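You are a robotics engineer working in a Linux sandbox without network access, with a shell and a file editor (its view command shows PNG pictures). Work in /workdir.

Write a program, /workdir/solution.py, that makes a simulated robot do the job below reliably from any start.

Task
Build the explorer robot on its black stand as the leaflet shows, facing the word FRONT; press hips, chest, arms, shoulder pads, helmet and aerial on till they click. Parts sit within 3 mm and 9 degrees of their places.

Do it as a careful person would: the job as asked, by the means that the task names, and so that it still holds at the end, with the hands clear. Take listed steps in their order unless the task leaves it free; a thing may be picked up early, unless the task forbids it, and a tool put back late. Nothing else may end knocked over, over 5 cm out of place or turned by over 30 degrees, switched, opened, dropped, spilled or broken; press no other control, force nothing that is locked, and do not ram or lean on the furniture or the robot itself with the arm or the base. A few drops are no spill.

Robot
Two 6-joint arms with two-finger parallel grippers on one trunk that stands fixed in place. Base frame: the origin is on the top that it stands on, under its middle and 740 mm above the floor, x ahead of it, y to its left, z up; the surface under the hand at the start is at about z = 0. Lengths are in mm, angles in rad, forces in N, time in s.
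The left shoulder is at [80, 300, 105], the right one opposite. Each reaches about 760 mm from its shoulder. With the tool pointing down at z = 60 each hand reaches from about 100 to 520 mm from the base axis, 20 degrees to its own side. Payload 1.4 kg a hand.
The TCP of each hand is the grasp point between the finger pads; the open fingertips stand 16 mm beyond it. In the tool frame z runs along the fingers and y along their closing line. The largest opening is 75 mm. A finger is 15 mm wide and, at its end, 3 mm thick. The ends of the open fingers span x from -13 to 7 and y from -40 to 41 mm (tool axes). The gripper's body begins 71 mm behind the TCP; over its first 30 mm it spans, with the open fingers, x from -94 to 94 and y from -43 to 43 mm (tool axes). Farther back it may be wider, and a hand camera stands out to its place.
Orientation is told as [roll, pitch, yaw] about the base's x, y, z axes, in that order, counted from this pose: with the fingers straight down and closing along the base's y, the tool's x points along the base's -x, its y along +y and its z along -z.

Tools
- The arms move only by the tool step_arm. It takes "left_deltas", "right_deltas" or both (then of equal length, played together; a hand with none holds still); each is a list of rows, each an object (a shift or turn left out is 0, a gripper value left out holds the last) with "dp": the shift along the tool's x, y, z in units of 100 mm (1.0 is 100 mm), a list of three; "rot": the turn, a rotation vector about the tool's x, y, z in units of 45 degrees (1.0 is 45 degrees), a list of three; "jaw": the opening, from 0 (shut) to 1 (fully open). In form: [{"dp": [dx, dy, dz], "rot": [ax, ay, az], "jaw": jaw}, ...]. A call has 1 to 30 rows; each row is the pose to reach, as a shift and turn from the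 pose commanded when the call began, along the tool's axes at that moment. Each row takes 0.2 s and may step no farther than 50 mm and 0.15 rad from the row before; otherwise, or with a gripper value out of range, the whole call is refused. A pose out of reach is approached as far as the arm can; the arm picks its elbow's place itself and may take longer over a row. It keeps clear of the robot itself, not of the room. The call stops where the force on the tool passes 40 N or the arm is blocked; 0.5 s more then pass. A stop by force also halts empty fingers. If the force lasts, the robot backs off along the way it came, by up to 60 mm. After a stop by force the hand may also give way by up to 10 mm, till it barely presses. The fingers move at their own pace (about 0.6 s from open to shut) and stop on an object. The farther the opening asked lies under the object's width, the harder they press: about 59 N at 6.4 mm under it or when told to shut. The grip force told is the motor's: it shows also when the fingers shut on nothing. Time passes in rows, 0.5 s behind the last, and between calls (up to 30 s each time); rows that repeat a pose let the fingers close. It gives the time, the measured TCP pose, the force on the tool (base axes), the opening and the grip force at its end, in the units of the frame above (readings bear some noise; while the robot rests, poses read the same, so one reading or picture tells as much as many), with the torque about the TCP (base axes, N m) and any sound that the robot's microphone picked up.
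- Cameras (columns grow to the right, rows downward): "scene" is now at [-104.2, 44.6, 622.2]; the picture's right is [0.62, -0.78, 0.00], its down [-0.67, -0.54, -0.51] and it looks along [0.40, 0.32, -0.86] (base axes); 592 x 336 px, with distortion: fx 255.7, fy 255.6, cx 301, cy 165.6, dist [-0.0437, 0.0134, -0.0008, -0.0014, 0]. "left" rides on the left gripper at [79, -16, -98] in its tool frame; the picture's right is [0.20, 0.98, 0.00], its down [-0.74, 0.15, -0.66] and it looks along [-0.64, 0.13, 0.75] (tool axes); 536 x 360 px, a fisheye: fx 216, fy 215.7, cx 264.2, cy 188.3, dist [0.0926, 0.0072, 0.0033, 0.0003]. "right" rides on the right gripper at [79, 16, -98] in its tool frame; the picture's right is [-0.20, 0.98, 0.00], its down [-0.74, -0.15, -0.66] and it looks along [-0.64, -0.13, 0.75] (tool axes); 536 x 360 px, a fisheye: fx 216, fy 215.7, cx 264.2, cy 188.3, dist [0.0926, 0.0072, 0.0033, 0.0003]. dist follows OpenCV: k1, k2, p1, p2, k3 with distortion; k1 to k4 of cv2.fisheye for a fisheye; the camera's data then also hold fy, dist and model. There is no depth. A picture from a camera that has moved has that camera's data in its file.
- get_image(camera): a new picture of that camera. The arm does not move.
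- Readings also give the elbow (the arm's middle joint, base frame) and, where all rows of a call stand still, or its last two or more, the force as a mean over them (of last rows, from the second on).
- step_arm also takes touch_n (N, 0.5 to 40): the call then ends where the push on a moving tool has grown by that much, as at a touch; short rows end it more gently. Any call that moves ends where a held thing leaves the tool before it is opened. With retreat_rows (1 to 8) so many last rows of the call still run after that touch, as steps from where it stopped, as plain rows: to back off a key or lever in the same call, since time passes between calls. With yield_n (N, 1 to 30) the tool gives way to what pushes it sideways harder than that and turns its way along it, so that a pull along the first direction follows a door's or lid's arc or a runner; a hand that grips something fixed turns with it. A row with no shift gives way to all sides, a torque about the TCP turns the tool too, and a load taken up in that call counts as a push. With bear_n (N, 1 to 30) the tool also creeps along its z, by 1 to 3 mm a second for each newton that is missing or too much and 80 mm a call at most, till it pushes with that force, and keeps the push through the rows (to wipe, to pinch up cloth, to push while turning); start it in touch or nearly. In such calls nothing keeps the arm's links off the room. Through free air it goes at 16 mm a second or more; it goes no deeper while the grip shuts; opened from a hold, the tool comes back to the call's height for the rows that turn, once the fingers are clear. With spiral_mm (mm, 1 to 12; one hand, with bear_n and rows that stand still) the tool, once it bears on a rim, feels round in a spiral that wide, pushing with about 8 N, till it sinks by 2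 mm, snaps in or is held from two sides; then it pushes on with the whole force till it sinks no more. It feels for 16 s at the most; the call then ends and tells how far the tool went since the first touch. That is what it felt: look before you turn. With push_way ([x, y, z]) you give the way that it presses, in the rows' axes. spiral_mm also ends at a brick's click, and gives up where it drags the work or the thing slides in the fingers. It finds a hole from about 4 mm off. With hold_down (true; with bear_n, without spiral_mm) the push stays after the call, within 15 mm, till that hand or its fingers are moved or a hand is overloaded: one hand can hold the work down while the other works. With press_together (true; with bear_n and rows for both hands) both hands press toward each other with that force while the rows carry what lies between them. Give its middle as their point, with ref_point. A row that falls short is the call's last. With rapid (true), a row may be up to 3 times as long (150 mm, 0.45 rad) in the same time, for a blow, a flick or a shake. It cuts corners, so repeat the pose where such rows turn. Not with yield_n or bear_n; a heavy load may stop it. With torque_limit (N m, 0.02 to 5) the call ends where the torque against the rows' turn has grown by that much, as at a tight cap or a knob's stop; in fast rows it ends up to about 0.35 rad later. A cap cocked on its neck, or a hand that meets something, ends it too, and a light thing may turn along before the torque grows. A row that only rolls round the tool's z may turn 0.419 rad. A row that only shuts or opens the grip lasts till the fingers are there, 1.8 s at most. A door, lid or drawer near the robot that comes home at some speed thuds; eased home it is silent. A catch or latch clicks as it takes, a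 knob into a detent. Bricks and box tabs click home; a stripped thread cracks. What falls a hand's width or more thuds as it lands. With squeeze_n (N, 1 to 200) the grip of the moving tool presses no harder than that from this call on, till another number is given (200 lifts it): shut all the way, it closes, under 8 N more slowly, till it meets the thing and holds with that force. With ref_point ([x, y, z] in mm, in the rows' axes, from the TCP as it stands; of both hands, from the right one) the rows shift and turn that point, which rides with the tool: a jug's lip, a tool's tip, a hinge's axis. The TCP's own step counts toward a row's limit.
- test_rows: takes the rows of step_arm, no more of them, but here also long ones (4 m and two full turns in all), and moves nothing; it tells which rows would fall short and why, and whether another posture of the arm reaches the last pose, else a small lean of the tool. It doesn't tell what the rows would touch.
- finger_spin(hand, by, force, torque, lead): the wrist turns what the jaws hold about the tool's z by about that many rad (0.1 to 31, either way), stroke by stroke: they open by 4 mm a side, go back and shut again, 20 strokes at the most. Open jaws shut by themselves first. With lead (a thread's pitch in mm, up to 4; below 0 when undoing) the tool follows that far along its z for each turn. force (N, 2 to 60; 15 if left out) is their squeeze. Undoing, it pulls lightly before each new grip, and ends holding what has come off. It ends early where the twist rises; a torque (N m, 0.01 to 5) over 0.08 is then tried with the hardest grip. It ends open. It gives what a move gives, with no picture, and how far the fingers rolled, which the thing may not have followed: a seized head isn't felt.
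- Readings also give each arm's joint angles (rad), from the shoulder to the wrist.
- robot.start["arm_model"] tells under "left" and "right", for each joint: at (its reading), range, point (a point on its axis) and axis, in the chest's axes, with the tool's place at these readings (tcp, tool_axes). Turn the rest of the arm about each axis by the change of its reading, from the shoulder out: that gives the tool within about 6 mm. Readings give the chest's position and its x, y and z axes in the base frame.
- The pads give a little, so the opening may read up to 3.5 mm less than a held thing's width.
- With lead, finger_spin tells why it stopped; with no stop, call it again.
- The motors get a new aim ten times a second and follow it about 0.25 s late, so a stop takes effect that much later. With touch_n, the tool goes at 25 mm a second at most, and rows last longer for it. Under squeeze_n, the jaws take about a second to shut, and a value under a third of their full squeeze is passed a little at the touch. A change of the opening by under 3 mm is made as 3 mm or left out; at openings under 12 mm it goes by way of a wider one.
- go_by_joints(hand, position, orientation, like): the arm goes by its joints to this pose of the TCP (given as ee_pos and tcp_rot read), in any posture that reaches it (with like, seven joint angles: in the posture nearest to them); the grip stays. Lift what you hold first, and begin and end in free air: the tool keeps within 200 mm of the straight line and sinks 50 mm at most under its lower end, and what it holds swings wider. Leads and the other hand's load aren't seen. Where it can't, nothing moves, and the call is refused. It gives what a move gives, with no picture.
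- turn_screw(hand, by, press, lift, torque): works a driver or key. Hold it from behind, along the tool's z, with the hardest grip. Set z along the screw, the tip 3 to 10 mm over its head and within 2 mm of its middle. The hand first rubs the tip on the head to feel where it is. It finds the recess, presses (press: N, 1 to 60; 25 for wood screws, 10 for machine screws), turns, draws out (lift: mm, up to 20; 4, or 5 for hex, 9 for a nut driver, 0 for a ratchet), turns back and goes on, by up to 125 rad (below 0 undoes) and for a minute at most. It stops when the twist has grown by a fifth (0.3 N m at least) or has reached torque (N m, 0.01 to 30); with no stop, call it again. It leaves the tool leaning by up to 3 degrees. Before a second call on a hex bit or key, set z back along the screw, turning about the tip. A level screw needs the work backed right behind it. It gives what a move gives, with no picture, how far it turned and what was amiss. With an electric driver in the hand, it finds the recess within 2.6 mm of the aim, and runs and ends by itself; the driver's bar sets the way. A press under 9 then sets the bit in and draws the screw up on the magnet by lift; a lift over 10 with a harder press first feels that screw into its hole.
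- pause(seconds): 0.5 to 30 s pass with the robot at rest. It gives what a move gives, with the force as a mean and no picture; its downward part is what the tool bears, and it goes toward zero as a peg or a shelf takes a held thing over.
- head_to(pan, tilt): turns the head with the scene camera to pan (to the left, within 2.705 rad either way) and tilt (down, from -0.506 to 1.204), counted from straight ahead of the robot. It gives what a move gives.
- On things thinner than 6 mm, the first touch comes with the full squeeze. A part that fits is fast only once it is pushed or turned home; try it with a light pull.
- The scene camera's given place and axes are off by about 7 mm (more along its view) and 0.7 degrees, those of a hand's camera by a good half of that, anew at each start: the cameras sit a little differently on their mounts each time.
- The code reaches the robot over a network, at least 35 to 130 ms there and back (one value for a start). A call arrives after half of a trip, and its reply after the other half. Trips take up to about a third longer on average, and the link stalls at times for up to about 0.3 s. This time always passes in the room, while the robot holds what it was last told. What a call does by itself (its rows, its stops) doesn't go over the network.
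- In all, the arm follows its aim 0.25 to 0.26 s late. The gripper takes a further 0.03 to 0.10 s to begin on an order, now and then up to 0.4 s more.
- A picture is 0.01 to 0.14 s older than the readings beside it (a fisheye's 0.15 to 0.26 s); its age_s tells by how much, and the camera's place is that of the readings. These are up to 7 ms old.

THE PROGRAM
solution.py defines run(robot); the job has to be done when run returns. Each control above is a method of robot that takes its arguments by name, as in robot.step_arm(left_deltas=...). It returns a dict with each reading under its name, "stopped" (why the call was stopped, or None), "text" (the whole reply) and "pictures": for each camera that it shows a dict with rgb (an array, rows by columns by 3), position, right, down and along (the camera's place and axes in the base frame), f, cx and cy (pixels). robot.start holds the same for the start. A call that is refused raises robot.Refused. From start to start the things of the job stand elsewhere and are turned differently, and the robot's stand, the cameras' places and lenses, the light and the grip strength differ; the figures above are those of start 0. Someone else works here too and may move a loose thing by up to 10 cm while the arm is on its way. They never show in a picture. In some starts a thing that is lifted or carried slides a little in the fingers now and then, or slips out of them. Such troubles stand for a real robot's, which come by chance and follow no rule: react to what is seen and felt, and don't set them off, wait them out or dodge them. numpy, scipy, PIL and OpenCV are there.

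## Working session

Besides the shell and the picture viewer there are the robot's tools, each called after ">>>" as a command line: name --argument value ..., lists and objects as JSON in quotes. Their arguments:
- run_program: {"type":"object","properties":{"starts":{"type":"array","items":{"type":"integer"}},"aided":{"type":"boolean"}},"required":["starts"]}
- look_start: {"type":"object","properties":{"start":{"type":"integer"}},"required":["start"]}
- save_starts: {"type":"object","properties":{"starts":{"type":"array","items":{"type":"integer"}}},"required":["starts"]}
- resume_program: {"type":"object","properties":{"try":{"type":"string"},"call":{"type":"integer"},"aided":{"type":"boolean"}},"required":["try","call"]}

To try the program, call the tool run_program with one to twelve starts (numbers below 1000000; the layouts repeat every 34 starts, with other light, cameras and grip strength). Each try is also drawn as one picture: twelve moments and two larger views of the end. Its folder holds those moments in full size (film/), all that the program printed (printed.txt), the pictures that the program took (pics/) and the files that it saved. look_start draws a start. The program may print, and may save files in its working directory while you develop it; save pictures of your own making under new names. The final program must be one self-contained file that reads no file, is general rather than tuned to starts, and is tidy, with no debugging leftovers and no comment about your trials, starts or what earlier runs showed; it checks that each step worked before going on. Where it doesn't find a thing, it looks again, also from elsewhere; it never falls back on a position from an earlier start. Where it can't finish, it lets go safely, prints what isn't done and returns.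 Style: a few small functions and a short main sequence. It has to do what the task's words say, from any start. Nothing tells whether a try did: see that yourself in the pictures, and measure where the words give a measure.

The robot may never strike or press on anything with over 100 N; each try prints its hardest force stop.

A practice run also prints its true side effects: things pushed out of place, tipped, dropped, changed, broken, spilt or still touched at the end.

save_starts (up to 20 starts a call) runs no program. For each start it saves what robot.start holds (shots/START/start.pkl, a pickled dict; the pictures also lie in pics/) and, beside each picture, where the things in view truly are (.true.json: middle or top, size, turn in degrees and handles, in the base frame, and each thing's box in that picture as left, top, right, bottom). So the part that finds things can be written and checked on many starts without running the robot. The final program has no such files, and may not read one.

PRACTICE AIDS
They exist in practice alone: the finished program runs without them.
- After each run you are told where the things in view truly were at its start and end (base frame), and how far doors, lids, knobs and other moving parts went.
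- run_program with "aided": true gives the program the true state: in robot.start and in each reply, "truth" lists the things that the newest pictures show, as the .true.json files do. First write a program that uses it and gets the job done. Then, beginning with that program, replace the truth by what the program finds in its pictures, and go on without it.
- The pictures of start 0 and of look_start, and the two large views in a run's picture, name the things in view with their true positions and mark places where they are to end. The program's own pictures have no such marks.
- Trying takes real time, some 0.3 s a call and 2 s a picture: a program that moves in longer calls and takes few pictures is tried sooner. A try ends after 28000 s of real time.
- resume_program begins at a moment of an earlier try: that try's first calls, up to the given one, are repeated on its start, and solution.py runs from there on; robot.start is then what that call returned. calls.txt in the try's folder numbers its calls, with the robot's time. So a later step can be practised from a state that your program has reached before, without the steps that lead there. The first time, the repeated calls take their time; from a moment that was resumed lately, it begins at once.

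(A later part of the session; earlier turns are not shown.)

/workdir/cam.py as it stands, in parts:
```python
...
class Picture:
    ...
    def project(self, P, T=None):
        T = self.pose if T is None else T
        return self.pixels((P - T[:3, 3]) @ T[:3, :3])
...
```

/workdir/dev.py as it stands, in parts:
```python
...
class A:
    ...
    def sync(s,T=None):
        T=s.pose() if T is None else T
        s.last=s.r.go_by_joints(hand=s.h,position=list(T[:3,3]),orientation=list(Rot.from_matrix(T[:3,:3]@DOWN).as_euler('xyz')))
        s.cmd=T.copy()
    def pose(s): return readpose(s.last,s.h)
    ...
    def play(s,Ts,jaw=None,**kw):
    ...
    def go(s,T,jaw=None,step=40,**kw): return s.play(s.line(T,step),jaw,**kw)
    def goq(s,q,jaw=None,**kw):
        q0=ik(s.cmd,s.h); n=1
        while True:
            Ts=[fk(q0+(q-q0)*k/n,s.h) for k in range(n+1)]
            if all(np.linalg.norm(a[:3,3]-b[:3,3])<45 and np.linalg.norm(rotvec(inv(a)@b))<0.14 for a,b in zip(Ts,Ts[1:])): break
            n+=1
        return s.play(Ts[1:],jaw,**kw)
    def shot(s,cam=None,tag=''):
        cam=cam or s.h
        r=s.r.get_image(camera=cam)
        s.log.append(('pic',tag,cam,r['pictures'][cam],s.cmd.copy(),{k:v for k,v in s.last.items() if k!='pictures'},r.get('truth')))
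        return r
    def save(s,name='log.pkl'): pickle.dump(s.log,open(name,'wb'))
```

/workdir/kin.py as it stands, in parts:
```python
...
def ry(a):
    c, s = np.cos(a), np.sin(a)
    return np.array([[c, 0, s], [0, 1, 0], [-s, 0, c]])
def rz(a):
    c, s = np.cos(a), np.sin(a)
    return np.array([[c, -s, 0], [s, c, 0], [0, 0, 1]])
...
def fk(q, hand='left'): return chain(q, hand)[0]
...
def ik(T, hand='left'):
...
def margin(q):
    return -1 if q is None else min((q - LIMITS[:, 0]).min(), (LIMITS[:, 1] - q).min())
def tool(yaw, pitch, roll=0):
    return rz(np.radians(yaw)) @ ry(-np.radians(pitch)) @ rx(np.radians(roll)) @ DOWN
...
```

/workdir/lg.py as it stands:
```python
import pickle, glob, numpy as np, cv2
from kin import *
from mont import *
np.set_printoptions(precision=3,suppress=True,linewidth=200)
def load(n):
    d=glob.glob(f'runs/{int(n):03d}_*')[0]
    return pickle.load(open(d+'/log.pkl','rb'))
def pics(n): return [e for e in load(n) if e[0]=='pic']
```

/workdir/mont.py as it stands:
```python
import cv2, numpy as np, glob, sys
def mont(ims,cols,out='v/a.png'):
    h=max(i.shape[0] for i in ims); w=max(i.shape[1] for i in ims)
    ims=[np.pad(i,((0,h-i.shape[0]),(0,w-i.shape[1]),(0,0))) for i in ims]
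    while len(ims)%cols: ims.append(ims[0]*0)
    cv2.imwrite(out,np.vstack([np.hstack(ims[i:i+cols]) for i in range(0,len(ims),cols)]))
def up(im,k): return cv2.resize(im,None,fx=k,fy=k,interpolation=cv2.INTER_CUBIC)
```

>>> run_program --starts '[0]' --aided true

```text
start 0: the program crashed; ended at 263 s after 139 calls; force stops 0; side effects: none; picture: runs/010_start0/film.png
truly, at the start (base frame, mm): purple boot middle [432.0, 398.0, 8.0], turned -150.0 degrees; white shin middle [371.0, 360.0, 22.0], turned -132.0 degrees; grey thigh middle [486.0, 357.0, 18.0], turned 178.0 degrees; purple boot middle [256.0, 282.0, 8.0], turned -158.0 degrees; white shin middle [322.0, 179.0, 22.0], turned -136.0 degrees; grey thigh middle [411.0, 103.0, 18.0], turned -113.0 degrees; black waist middle [532.0, 445.0, 8.0], turned -150.0 degrees; blue air tank middle [335.0, 97.0, 23.0], turned -137.0 degrees; blue air tank middle [266.0, 46.0, 23.0], turned -163.0 degrees; grey backpack middle [200.0, 112.0, 11.0], turned -136.0 degrees; flag middle [236.0, -78.0, 47.0], turned -135.0 degrees; yellow lantern middle [202.0, -21.0, 33.0], turned -135.0 degrees; white hip block middle [426.0, 515.0, 25.0], turned -114.0 degrees; purple chest middle [637.0, 381.0, 29.0], turned -147.0 degrees; white arm middle [512.0, 569.0, 38.0], turned -129.0 degrees; white arm middle [96.0, 132.0, 38.0], turned -163.0 degrees
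truly, at the end (base frame, mm): purple boot middle [432.0, 398.0, 8.0], turned -150.0 degrees; white shin middle [371.0, 360.0, 22.0], turned -132.0 degrees; grey thigh middle [486.0, 357.0, 18.0], turned 178.0 degrees; purple boot middle [256.0, 282.0, 8.0], turned -158.0 degrees; white shin middle [322.0, 179.0, 22.0], turned -136.0 degrees; grey thigh middle [411.0, 103.0, 18.0], turned -113.0 degrees; black waist middle [532.0, 445.0, 8.0], turned -150.0 degrees; blue air tank middle [335.0, 97.0, 23.0], turned -137.0 degrees; blue air tank middle [266.0, 46.0, 23.0], turned -163.0 degrees; grey backpack middle [200.0, 112.0, 11.0], turned -136.0 degrees; flag middle [236.0, -78.0, 47.0], turned -135.0 degrees; yellow lantern middle [202.0, -21.0, 33.0], turned -135.0 degrees; white hip block middle [426.0, 515.0, 25.0], turned -114.0 degrees; purple chest middle [637.0, 381.0, 29.0], turned -147.0 degrees; white arm middle [512.0, 569.0, 38.0], turned -129.0 degrees; white arm middle [96.0, 132.0, 38.0], turned -163.0 degrees
ramp3 mean [ -3.6 -17.1  20.4 -14.4  -8.3 -11.6] sd [1.4 2.6 5.  3.4 1.5 2.2] tcp sd [0.42 0.42 0.7 ]
ramp8 mean [ -3.9 -17.9  20.4 -15.8  -7.9 -10.1] sd [1.8 2.  4.  2.8 2.4 2.3] tcp sd [0.46 0.54 0.68]
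step mean [ -2.2 -19.8  25.2 -18.6  -5.3  -9.6] sd [1.4 1.7 3.  2.  1.8 2.1] tcp sd [0.49 0.75 1.02]
dither1 mean [-0.2  5.5  3.5 -1.4  4.   0.7] sd [1.3 2.  2.8 2.1 1.5 1.1] tcp sd [0.48 0.45 0.4 ]
dither2 mean [ 0.2  1.   6.8 -3.1  2.8  0.6] sd [1.3 1.  1.3 1.7 1.2 1.9] tcp sd [0.38 0.55 0.65]
dither1long mean [ 1.1 -1.6  8.3 -3.   5.4  1.9] sd [1.1 1.7 2.2 2.3 1.8 1. ] tcp sd [0.37 0.44 0.36]
1.3 [[1, 1, -1, -1, -1, 1], [-1, 0, -1, 0, 1, -1], [1, 3, 2, -1, -2, 1], [0, 0, 2, -1, 1, -4], [0, 3, 0, 0, 0, 2], [3, 2, -2, 0, -1, 2]]
1.6 [[0, -1, 2, -3, 0, 0], [3, 7, 3, -4, 1, 0], [1, 1, 4, 3, -2, 0], [5, 6, 4, -5, 0, 0], [1, 3, 1, 0, -2, 0], [0, 0, 0, -1, 0, 0]]
2.0 [[1, 2, 2, 0, -2, 0], [0, 4, 2, -6, -5, -7], [13, 6, 8, -1, -2, 4], [2, 5, 4, -9, -7, -8], [4, 5, 6, -1, -2, -2], [4, 6, 3, -3, -4, -1]]
2.5 [[3, 3, 4, -1, -1, 1], [11, 6, 10, -11, -10, -12], [10, 11, 8, 0, 0, -2], [9, 7, 8, -13, -11, -10], [8, 7, 8, -4, -4, -2], [5, 8, 9, -5, -5, -3]]
3.0 [[1, 0, 4, -2, -3, -2], [12, 19, 18, -19, -21, -20], [22, 22, 16, -2, -3, -5], [9, 14, 14, -16, -18, -14], [9, 11, 12, -9, -9, -10], [7, 7, 7, -7, -10, -12]]
Traceback (most recent call last):
  File "solution.py", line 30, in run
    b.goq(ik(pose(tool(75,55),[330,0,230])))
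    ~~~~~^^^^^^^^^^^^^^^^^^^^^^^^^^^^^^^^^^^
  File "/workdir/dev.py", line 45, in goq
    Ts=[fk(q0+(q-q0)*k/n,s.h) for k in range(n+1)]
               ~^~~
TypeError: unsupported operand type(s) for -: 'NoneType' and 'float'
```

```bash
cd /workdir
cat > solution.py <<'E'
import sys; sys.path.insert(0,'/workdir')
from dev import *
def run(robot):
    a=A(robot)
    b=A(robot,'right')
    a.goq(ik(pose(tool(-20,15),[330,130,170])))
    b.goq(ik(pose(tool(75,55),[330,0,230]),'right'))
    for jaw in (1,0.66,0.33,0):
        a.play([a.cmd]*5,jaw=jaw); a.shot(); b.shot()
    for yaw in (-60,-100,30):
        a.goq(ik(pose(tool(yaw,15),[330,130,170])),jaw=1);a.play([a.cmd]*3); a.shot(); b.shot()
    a.goq(ik(pose(tool(0,35),[400,300,230])))
    for pitch,roll in ((70,0),(58,0),(58,-30),(58,30),(50,0),(30,0)):
        a.goq(ik(pose(tool(57,pitch),[350,750,120])),jaw=0.5)
        a.sync(pose(tool(57,pitch)@rz(np.radians(roll)),[350,750,75]))
        T=a.cmd.copy(); T[2,3]=-30
        r=a.go(T,step=5,touch_n=4); 
        a.last=robot.pause(seconds=0.5)
        q=ik(a.pose())+[-0.006,-0.008,0.02,0.026,-0.023,0.049]; Tt=fk(q)
        print(pitch,roll,Tt[:3,3],Tt[2,:3],'cam',(Tt@[80,-16,-98,1])[2],r['left_wrist_force'])
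        if pitch==70: print(r['text'].split('right_ee')[0]); a.shot(); robot.head_to(pan=1.0,tilt=0.8); a.shot('scene')
        a.cmd=a.pose(); T=a.pose(); T[2,3]+=60; a.go(T); print('after lift',a.pose()[:3,3]-T[:3,3]); a.sync()
    a.log+=b.log
    a.save()
E
```

```text
(no output)
```

>>> run_program --starts '[0]' --aided true

```text
start 0: the program ran to its end; ended at 77 s after 68 calls; force stops 0; side effects: none; picture: runs/011_start0/film.png
truly, at the start (base frame, mm): purple boot middle [432.0, 398.0, 8.0], turned -150.0 degrees; white shin middle [371.0, 360.0, 22.0], turned -132.0 degrees; grey thigh middle [486.0, 357.0, 18.0], turned 178.0 degrees; purple boot middle [256.0, 282.0, 8.0], turned -158.0 degrees; white shin middle [322.0, 179.0, 22.0], turned -136.0 degrees; grey thigh middle [411.0, 103.0, 18.0], turned -113.0 degrees; black waist middle [532.0, 445.0, 8.0], turned -150.0 degrees; blue air tank middle [335.0, 97.0, 23.0], turned -137.0 degrees; blue air tank middle [266.0, 46.0, 23.0], turned -163.0 degrees; grey backpack middle [200.0, 112.0, 11.0], turned -136.0 degrees; flag middle [236.0, -78.0, 47.0], turned -135.0 degrees; yellow lantern middle [202.0, -21.0, 33.0], turned -135.0 degrees; white hip block middle [426.0, 515.0, 25.0], turned -114.0 degrees; purple chest middle [637.0, 381.0, 29.0], turned -147.0 degrees; white arm middle [512.0, 569.0, 38.0], turned -129.0 degrees; white arm middle [96.0, 132.0, 38.0], turned -163.0 degrees
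truly, at the end (base frame, mm): purple boot middle [432.0, 398.0, 8.0], turned -150.0 degrees; white shin middle [371.0, 360.0, 22.0], turned -132.0 degrees; grey thigh middle [486.0, 357.0, 18.0], turned 178.0 degrees; purple boot middle [256.0, 282.0, 8.0], turned -158.0 degrees; white shin middle [322.0, 179.0, 22.0], turned -136.0 degrees; grey thigh middle [411.0, 103.0, 18.0], turned -113.0 degrees; black waist middle [532.0, 445.0, 8.0], turned -150.0 degrees; blue air tank middle [335.0, 97.0, 23.0], turned -137.0 degrees; blue air tank middle [266.0, 46.0, 23.0], turned -163.0 degrees; grey backpack middle [200.0, 112.0, 11.0], turned -136.0 degrees; yellow lantern middle [202.0, -21.0, 33.0], turned -135.0 degrees; white hip block middle [426.0, 515.0, 25.0], turned -114.0 degrees; purple chest middle [637.0, 381.0, 29.0], turned -147.0 degrees; white arm middle [512.0, 569.0, 38.0], turned -129.0 degrees; white arm middle [96.0, 132.0, 38.0], turned -163.0 degrees; orange shoulder pad middle [173.0, 228.0, 8.0], turned -147.0 degrees
!! stopped in row 6 (left hand): the force on the tool changed by as much as was asked; the commanded pose now lies on the row's line, as far along as the tool got []
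70 0 [346.983 743.335  56.243] [-0.927 -0.046 -0.372] cam 19.30924456891352 [-2.0, -1.5, 4.3]
t: 32.5
left_ee_pos: [349.2, 752.3, 65.4]
left_tcp_rot: [0.026, -1.227, 0.965]
left_wrist_force: [-2.0, -1.5, 4.3]
left_ft_torque: [-0.77, 0.39, -0.06]
left_width: 37.7
left_gripper_force: 0.1
left_joint angles: [-1.005, 0.424, 0.0, 2.061, -0.571, 1.559, -0.014]
left_elbow: [129.1, 407.8, 346.2]

after lift [ 2.4  2.4 -1.4]
!! stopped in row 13 (left hand): the force on the tool changed by as much as was asked; the commanded pose now lies on the row's line, as far along as the tool got []
58 0 [345.55  743.016  26.762] [-0.832 -0.046 -0.553] cam 15.068688537806228 [-1.3, -0.8, 4.1]
after lift [ 2.3  3.  -4.8]
!! stopped in row 15 (left hand): the force on the tool changed by as much as was asked; the commanded pose now lies on the row's line, as far along as the tool got []
58 -30 [348.639 745.157  28.186] [-0.71  -0.459 -0.533] cam 30.96856734858283 [0.2, -0.9, 0.9]
after lift [ 2.4  2.8 -4.6]
!! stopped in row 15 (left hand): the force on the tool changed by as much as was asked; the commanded pose now lies on the row's line, as far along as the tool got []
58 30 [347.675 744.037  26.243] [-0.756  0.366 -0.542] cam 13.03747263697386 [-0.3, -0.9, 2.4]
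after lift [ 2.6  3.2 -4.7]
!! stopped in row 15 (left hand): the force on the tool changed by as much as was asked; the commanded pose now lies on the row's line, as far along as the tool got []
50 0 [347.421 741.925  21.462] [-0.752 -0.042 -0.658] cam 26.503282350599203 [-0.1, -1.1, 0.5]
after lift [ 1.7  1.8 -6.8]
!! stopped in row 12 (left hand): the force on the tool changed by as much as was asked; the commanded pose now lies on the row's line, as far along as the tool got []
30 0 [344.428 737.399  22.466] [-0.456 -0.031 -0.89 ] cam 73.68620658472547 [-0.1, -0.3, 2.6]
after lift [ 4.4  6.2 -8.4]
```

```bash
cd /workdir; python3 -c "
from lg import *
P=[e for e in pics(11) if e[2]=='right']
mont([up(P[i][3]['rgb'][::-1,::-1,::-1].copy(),1.4) for i in (0,3,5,6)],2)
"
```

```text
(no output)
```

View /workdir/v/a.png

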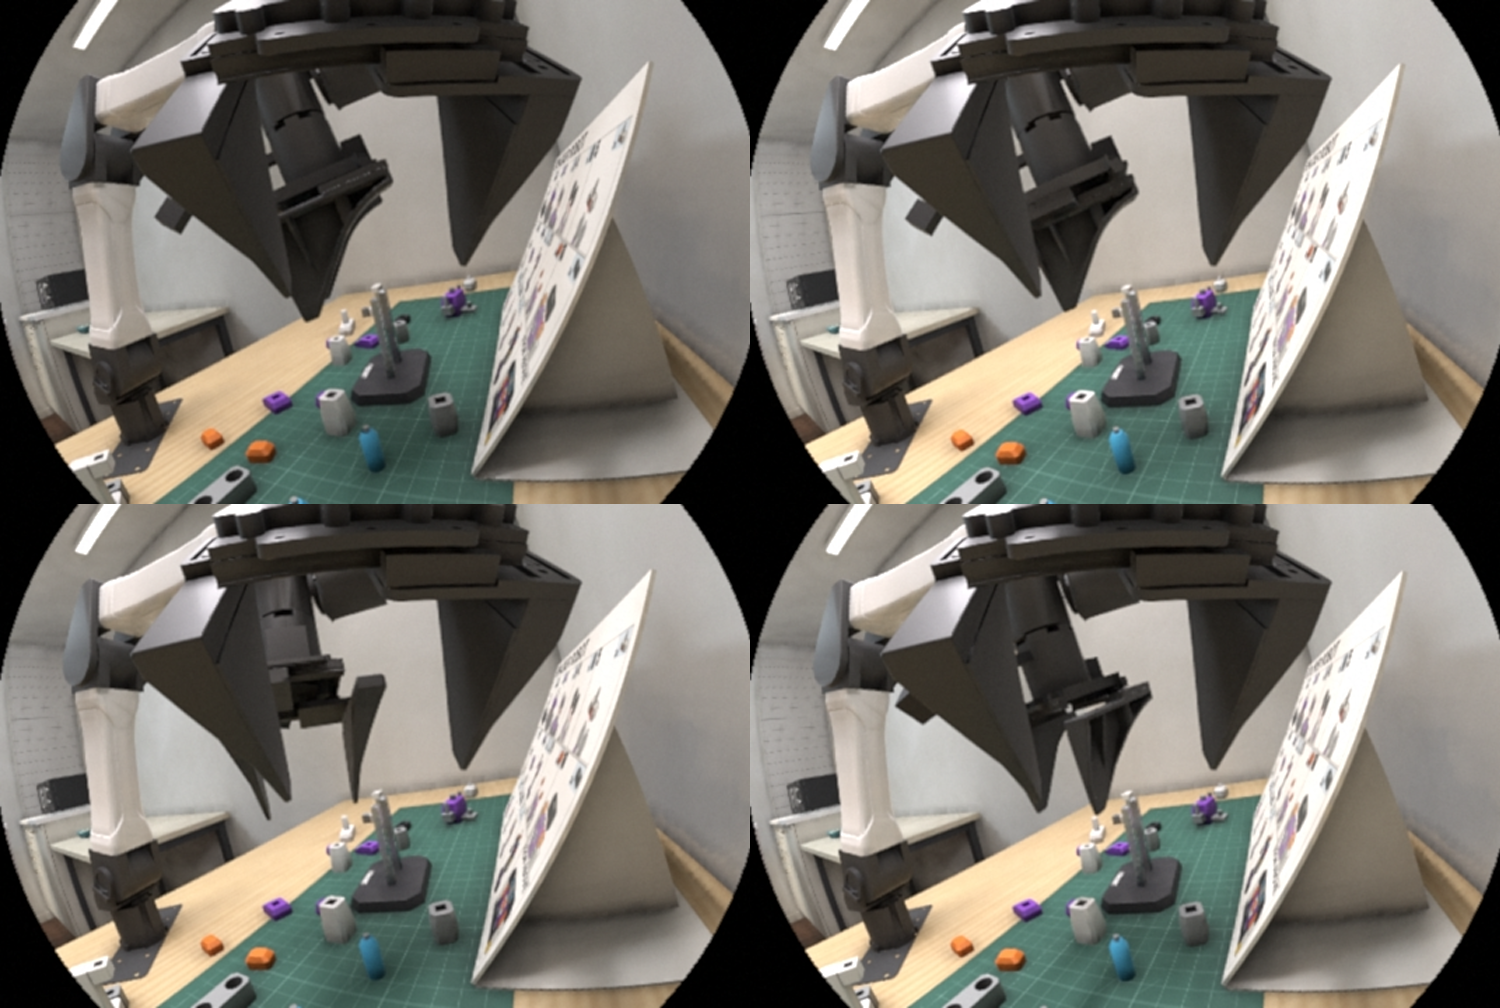

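```bash
cd /workdir
python3 -c "
from lg import *
import os
for s in range(20):
    if not os.path.exists(f'shots/{s}'): continue
    o=[]
    for h in ('left','right'):
        g=cv2.imread(f'shots/{s}/pics/000_{h}.png',0).astype(np.float32)
        a=np.abs(cv2.Sobel(g,-1,1,0))[160:260,150:400]; b=np.abs(cv2.Sobel(cv2.GaussianBlur(g,(0,0),2),-1,1,0))[160:260,150:400]
        o.append(round(float(np.percentile(a,99.5)/np.percentile(b,99.5)),2))
    print(s,o,end='; ')
"
cat > solution.py <<'E'
import sys; sys.path.insert(0,'/workdir')
from dev import *
import json,os
CAM=np.array([79,-16,-98.])
def run(robot):
    a=A(robot)
    things=json.load(open('/workdir/runs/007_start%s/truth.json'%os.getcwd().split('start')[-1]))
    lf=[t for t in things if t['name']=='leaflet'][0]; things=[t for t in things if t is not lf]
    LR=rz(np.radians(lf['yaw'])); ln=LR@[0,-.875,.485]
    def lifted(X):
        for dp in range(0,60,5):
            for sg in (1,-1):
                Y=X.copy(); Y[2,3]=max(Y[2,3],175); Y=Y@pose(ry(sg*np.radians(dp)))
                if margin(ik(Y))>0.06 and (Y@[79,-16,-98,1])[2]>165: return ik(Y)
    def view(T):
        q=ik(T)
        if margin(q)<0.05: return False
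        q1,q2=lifted(a.cmd),lifted(T)
        if q1 is None or q2 is None: return False
        for k in np.linspace(0,1,8):
            if not free(fk(q+(q2-q)*k)): return False
        a.goq(q1); a.goq(q2); a.goq(q); a.last=robot.pause(seconds=0.8)
        a.shot(); return True
    def free(T):
        pts=[(T@[*p,1])[:3] for p in ([0,38,16],[0,-38,16],[0,0,0],[0,40,-30],[0,-40,-30],CAM,CAM+[14,0,-16],[-85,0,-71],[30,-16,-130])]
        for k in pts:
            for o in things:
                l=(k-o['centre'])@rz(np.radians(o['yaw'])); h=np.array(o['size'])/2
                if o['name']=='figure stand' and k[2]>45: h=np.array([25,12,62])
                if (np.abs(l)<h+26).all(): return False
            if k[2]<30 or (k-lf['centre']-LR@[0,-20,0])@ln<35 or (np.hypot(k[0]-60,k[1]-300)<85): return False
        return True
    for t in things:
        c=np.array(t['centre'],float)
        if t['name']=='figure stand': c[2]=100
        rad=np.degrees(np.arctan2(c[1]-300,c[0]-60))
        for dy,ps,offs in ((-100,(25,10,40),(30,15)),(-55,(45,35,55),(20,5)),(0,(50,58,42),(20,5)),(55,(45,35,55),(20,5)),(100,(25,10,40),(30,15)),(0,(5,15,30,40),(36,25))):
            def attempt():
              for dist in range(70,200,10):
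                for p in ps:
                  for off in offs:
                   for side in (0,25,-25):
                    R=tool(rad+dy+side,p); y=np.radians(rad+dy)
                    ang=np.radians(p+39-off); d=np.array([np.sin(ang)*np.cos(y),np.sin(ang)*np.sin(y),-np.cos(ang)])
                    T=pose(R,c-d*dist-R@CAM)
                    if margin(ik(T))>0.05 and free(T) and view(T):
                        a.log[-1]=a.log[-1][:1]+(t['name']+str(t['centre']),)+a.log[-1][2:]; return
            attempt()
    a.save()
E
```

```text
0 [2.58, 1.89]; 1 [1.89, 1.93]; 2 [2.45, 2.46]; 3 [1.82, 2.3]; 4 [1.79, 2.42]; 5 [2.31, 2.33]; 6 [2.08, 2.11]; 7 [2.34, 2.25]; 9 [1.93, 2.56]; 10 [2.37, 2.25]; 11 [2.25, 2.26]; 12 [2.17, 2.14]; 13 [2.14, 2.31]; 14 [1.75, 2.16]; 15 [2.34, 2.69]; 16 [1.98, 2.22]; 17 [2.09, 2.29]; 18 [2.3, 2.53]; 19 [2.5, 2.55]; 
```

>>> run_program --starts '[0,2]' --aided true

```text
start 0: the program ran to its end; ended at 584 s after 471 calls; force stops 0; side effects: none; picture: runs/012_start0/film.png
truly, at the start (base frame, mm): purple boot middle [432.0, 398.0, 8.0], turned -150.0 degrees; white shin middle [371.0, 360.0, 22.0], turned -132.0 degrees; grey thigh middle [486.0, 357.0, 18.0], turned 178.0 degrees; purple boot middle [256.0, 282.0, 8.0], turned -158.0 degrees; white shin middle [322.0, 179.0, 22.0], turned -136.0 degrees; grey thigh middle [411.0, 103.0, 18.0], turned -113.0 degrees; black waist middle [532.0, 445.0, 8.0], turned -150.0 degrees; blue air tank middle [335.0, 97.0, 23.0], turned -137.0 degrees; blue air tank middle [266.0, 46.0, 23.0], turned -163.0 degrees; grey backpack middle [200.0, 112.0, 11.0], turned -136.0 degrees; flag middle [236.0, -78.0, 47.0], turned -135.0 degrees; yellow lantern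 middle [202.0, -21.0, 33.0], turned -135.0 degrees; white hip block middle [426.0, 515.0, 25.0], turned -114.0 degrees; purple chest middle [637.0, 381.0, 29.0], turned -147.0 degrees; white arm middle [512.0, 569.0, 38.0], turned -129.0 degrees; white arm middle [96.0, 132.0, 38.0], turned -163.0 degrees
truly, at the end (base frame, mm): purple boot middle [432.0, 398.0, 8.0], turned -150.0 degrees; white shin middle [371.0, 360.0, 22.0], turned -132.0 degrees; grey thigh middle [486.0, 357.0, 18.0], turned 178.0 degrees; purple boot middle [256.0, 282.0, 8.0], turned -158.0 degrees; white shin middle [322.0, 179.0, 22.0], turned -136.0 degrees; grey thigh middle [411.0, 103.0, 18.0], turned -113.0 degrees; black waist middle [532.0, 445.0, 8.0], turned -150.0 degrees; blue air tank middle [335.0, 97.0, 23.0], turned -137.0 degrees; blue air tank middle [266.0, 46.0, 23.0], turned -163.0 degrees; grey backpack middle [200.0, 112.0, 11.0], turned -136.0 degrees; flag middle [237.0, -81.0, 46.0], turned -134.0 degrees; yellow lantern middle [202.0, -21.0, 33.0], turned -135.0 degrees; white hip block middle [426.0, 515.0, 25.0], turned -114.0 degrees; purple chest middle [637.0, 381.0, 29.0], turned -147.0 degrees; white arm middle [512.0, 569.0, 38.0], turned -129.0 degrees; white arm middle [96.0, 132.0, 38.0], turned -163.0 degrees

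start 2: the program ran to its end; ended at 628 s after 486 calls; force stops 0; side effects: none; picture: runs/012_start2/film.png
truly, at the start (base frame, mm): purple boot middle [365.0, 445.0, 8.0], turned -113.0 degrees; white shin middle [377.0, 349.0, 22.0], turned -105.0 degrees; grey thigh middle [526.0, 301.0, 18.0], turned -154.0 degrees; purple boot middle [234.0, 302.0, 8.0], turned -146.0 degrees; white shin middle [325.0, 159.0, 22.0], turned -158.0 degrees; grey thigh middle [357.0, 84.0, 18.0], turned -154.0 degrees; black waist middle [533.0, 381.0, 8.0], turned -163.0 degrees; blue air tank middle [308.0, 47.0, 23.0], turned -150.0 degrees; blue air tank middle [296.0, 5.0, 23.0], turned -98.0 degrees; grey backpack middle [246.0, 71.0, 11.0], turned -136.0 degrees; flag middle [236.0, -78.0, 47.0], turned -135.0 degrees; yellow lantern middle [202.0, -21.0, 33.0], turned -135.0 degrees; white hip block middle [504.0, 495.0, 25.0], turned -108.0 degrees; purple chest middle [643.0, 371.0, 29.0], turned -141.0 degrees; white arm middle [549.0, 584.0, 38.0], turned -129.0 degrees; white arm middle [148.0, 234.0, 38.0], turned -119.0 degrees
truly, at the end (base frame, mm): grey thigh middle [526.0, 301.0, 18.0], turned -154.0 degrees; purple boot middle [234.0, 302.0, 8.0], turned -146.0 degrees; white shin middle [325.0, 159.0, 22.0], turned -158.0 degrees; grey thigh middle [340.0, -3.0, 18.0], turned -151.0 degrees; black waist middle [533.0, 381.0, 8.0], turned -163.0 degrees; blue air tank middle [308.0, 47.0, 23.0], turned -150.0 degrees; blue air tank middle [296.0, 5.0, 23.0], turned -98.0 degrees; grey backpack middle [246.0, 71.0, 11.0], turned -136.0 degrees; flag middle [236.0, -78.0, 47.0], turned -135.0 degrees; yellow lantern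 middle [202.0, -21.0, 33.0], turned -135.0 degrees; white hip block middle [504.0, 495.0, 25.0], turned -108.0 degrees; purple chest middle [643.0, 371.0, 29.0], turned -141.0 degrees; white arm middle [549.0, 584.0, 38.0], turned -129.0 degrees; white arm middle [148.0, 234.0, 38.0], turned -119.0 degrees; orange shoulder pad middle [251.0, 218.0, 8.0], turned -177.0 degrees; orange shoulder pad middle [167.0, 135.0, 8.0], turned -105.0 degrees
```

```bash
cd /workdir; cat >> lg.py <<'E'
def picsof(d): return [e for e in pickle.load(open(f'runs/{d}/log.pkl','rb')) if e[0]=='pic']
E
python3 -c "
from lg import *
from cam import *
ims=[]
for d in ('012_start0','012_start2'):
  P=picsof(d); print(len(P))
  for i,e in enumerate(P):
    if not any(k in e[1] for k in ('helmet','aerial','chest','pad')): continue
    p=Picture(e[3]); c=np.array(eval(e[1][e[1].index('['):])); uv=p.project(c); 
    w=int(216*(50 if 'chest' in e[1] else 30)/np.linalg.norm(c-p.pose[:3,3]))+8
    im=cv2.resize(cv2.getRectSubPix(e[3]['rgb'],(2*w,2*w),tuple(map(float,uv)))[::-1,::-1,::-1],(260,260),interpolation=cv2.INTER_CUBIC); cv2.putText(im,d[-1]+':'+str(i),(5,20),0,0.6,(0,255,255),2); ims.append(im)
mont(ims,6)
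"
```

```text
94
97
```

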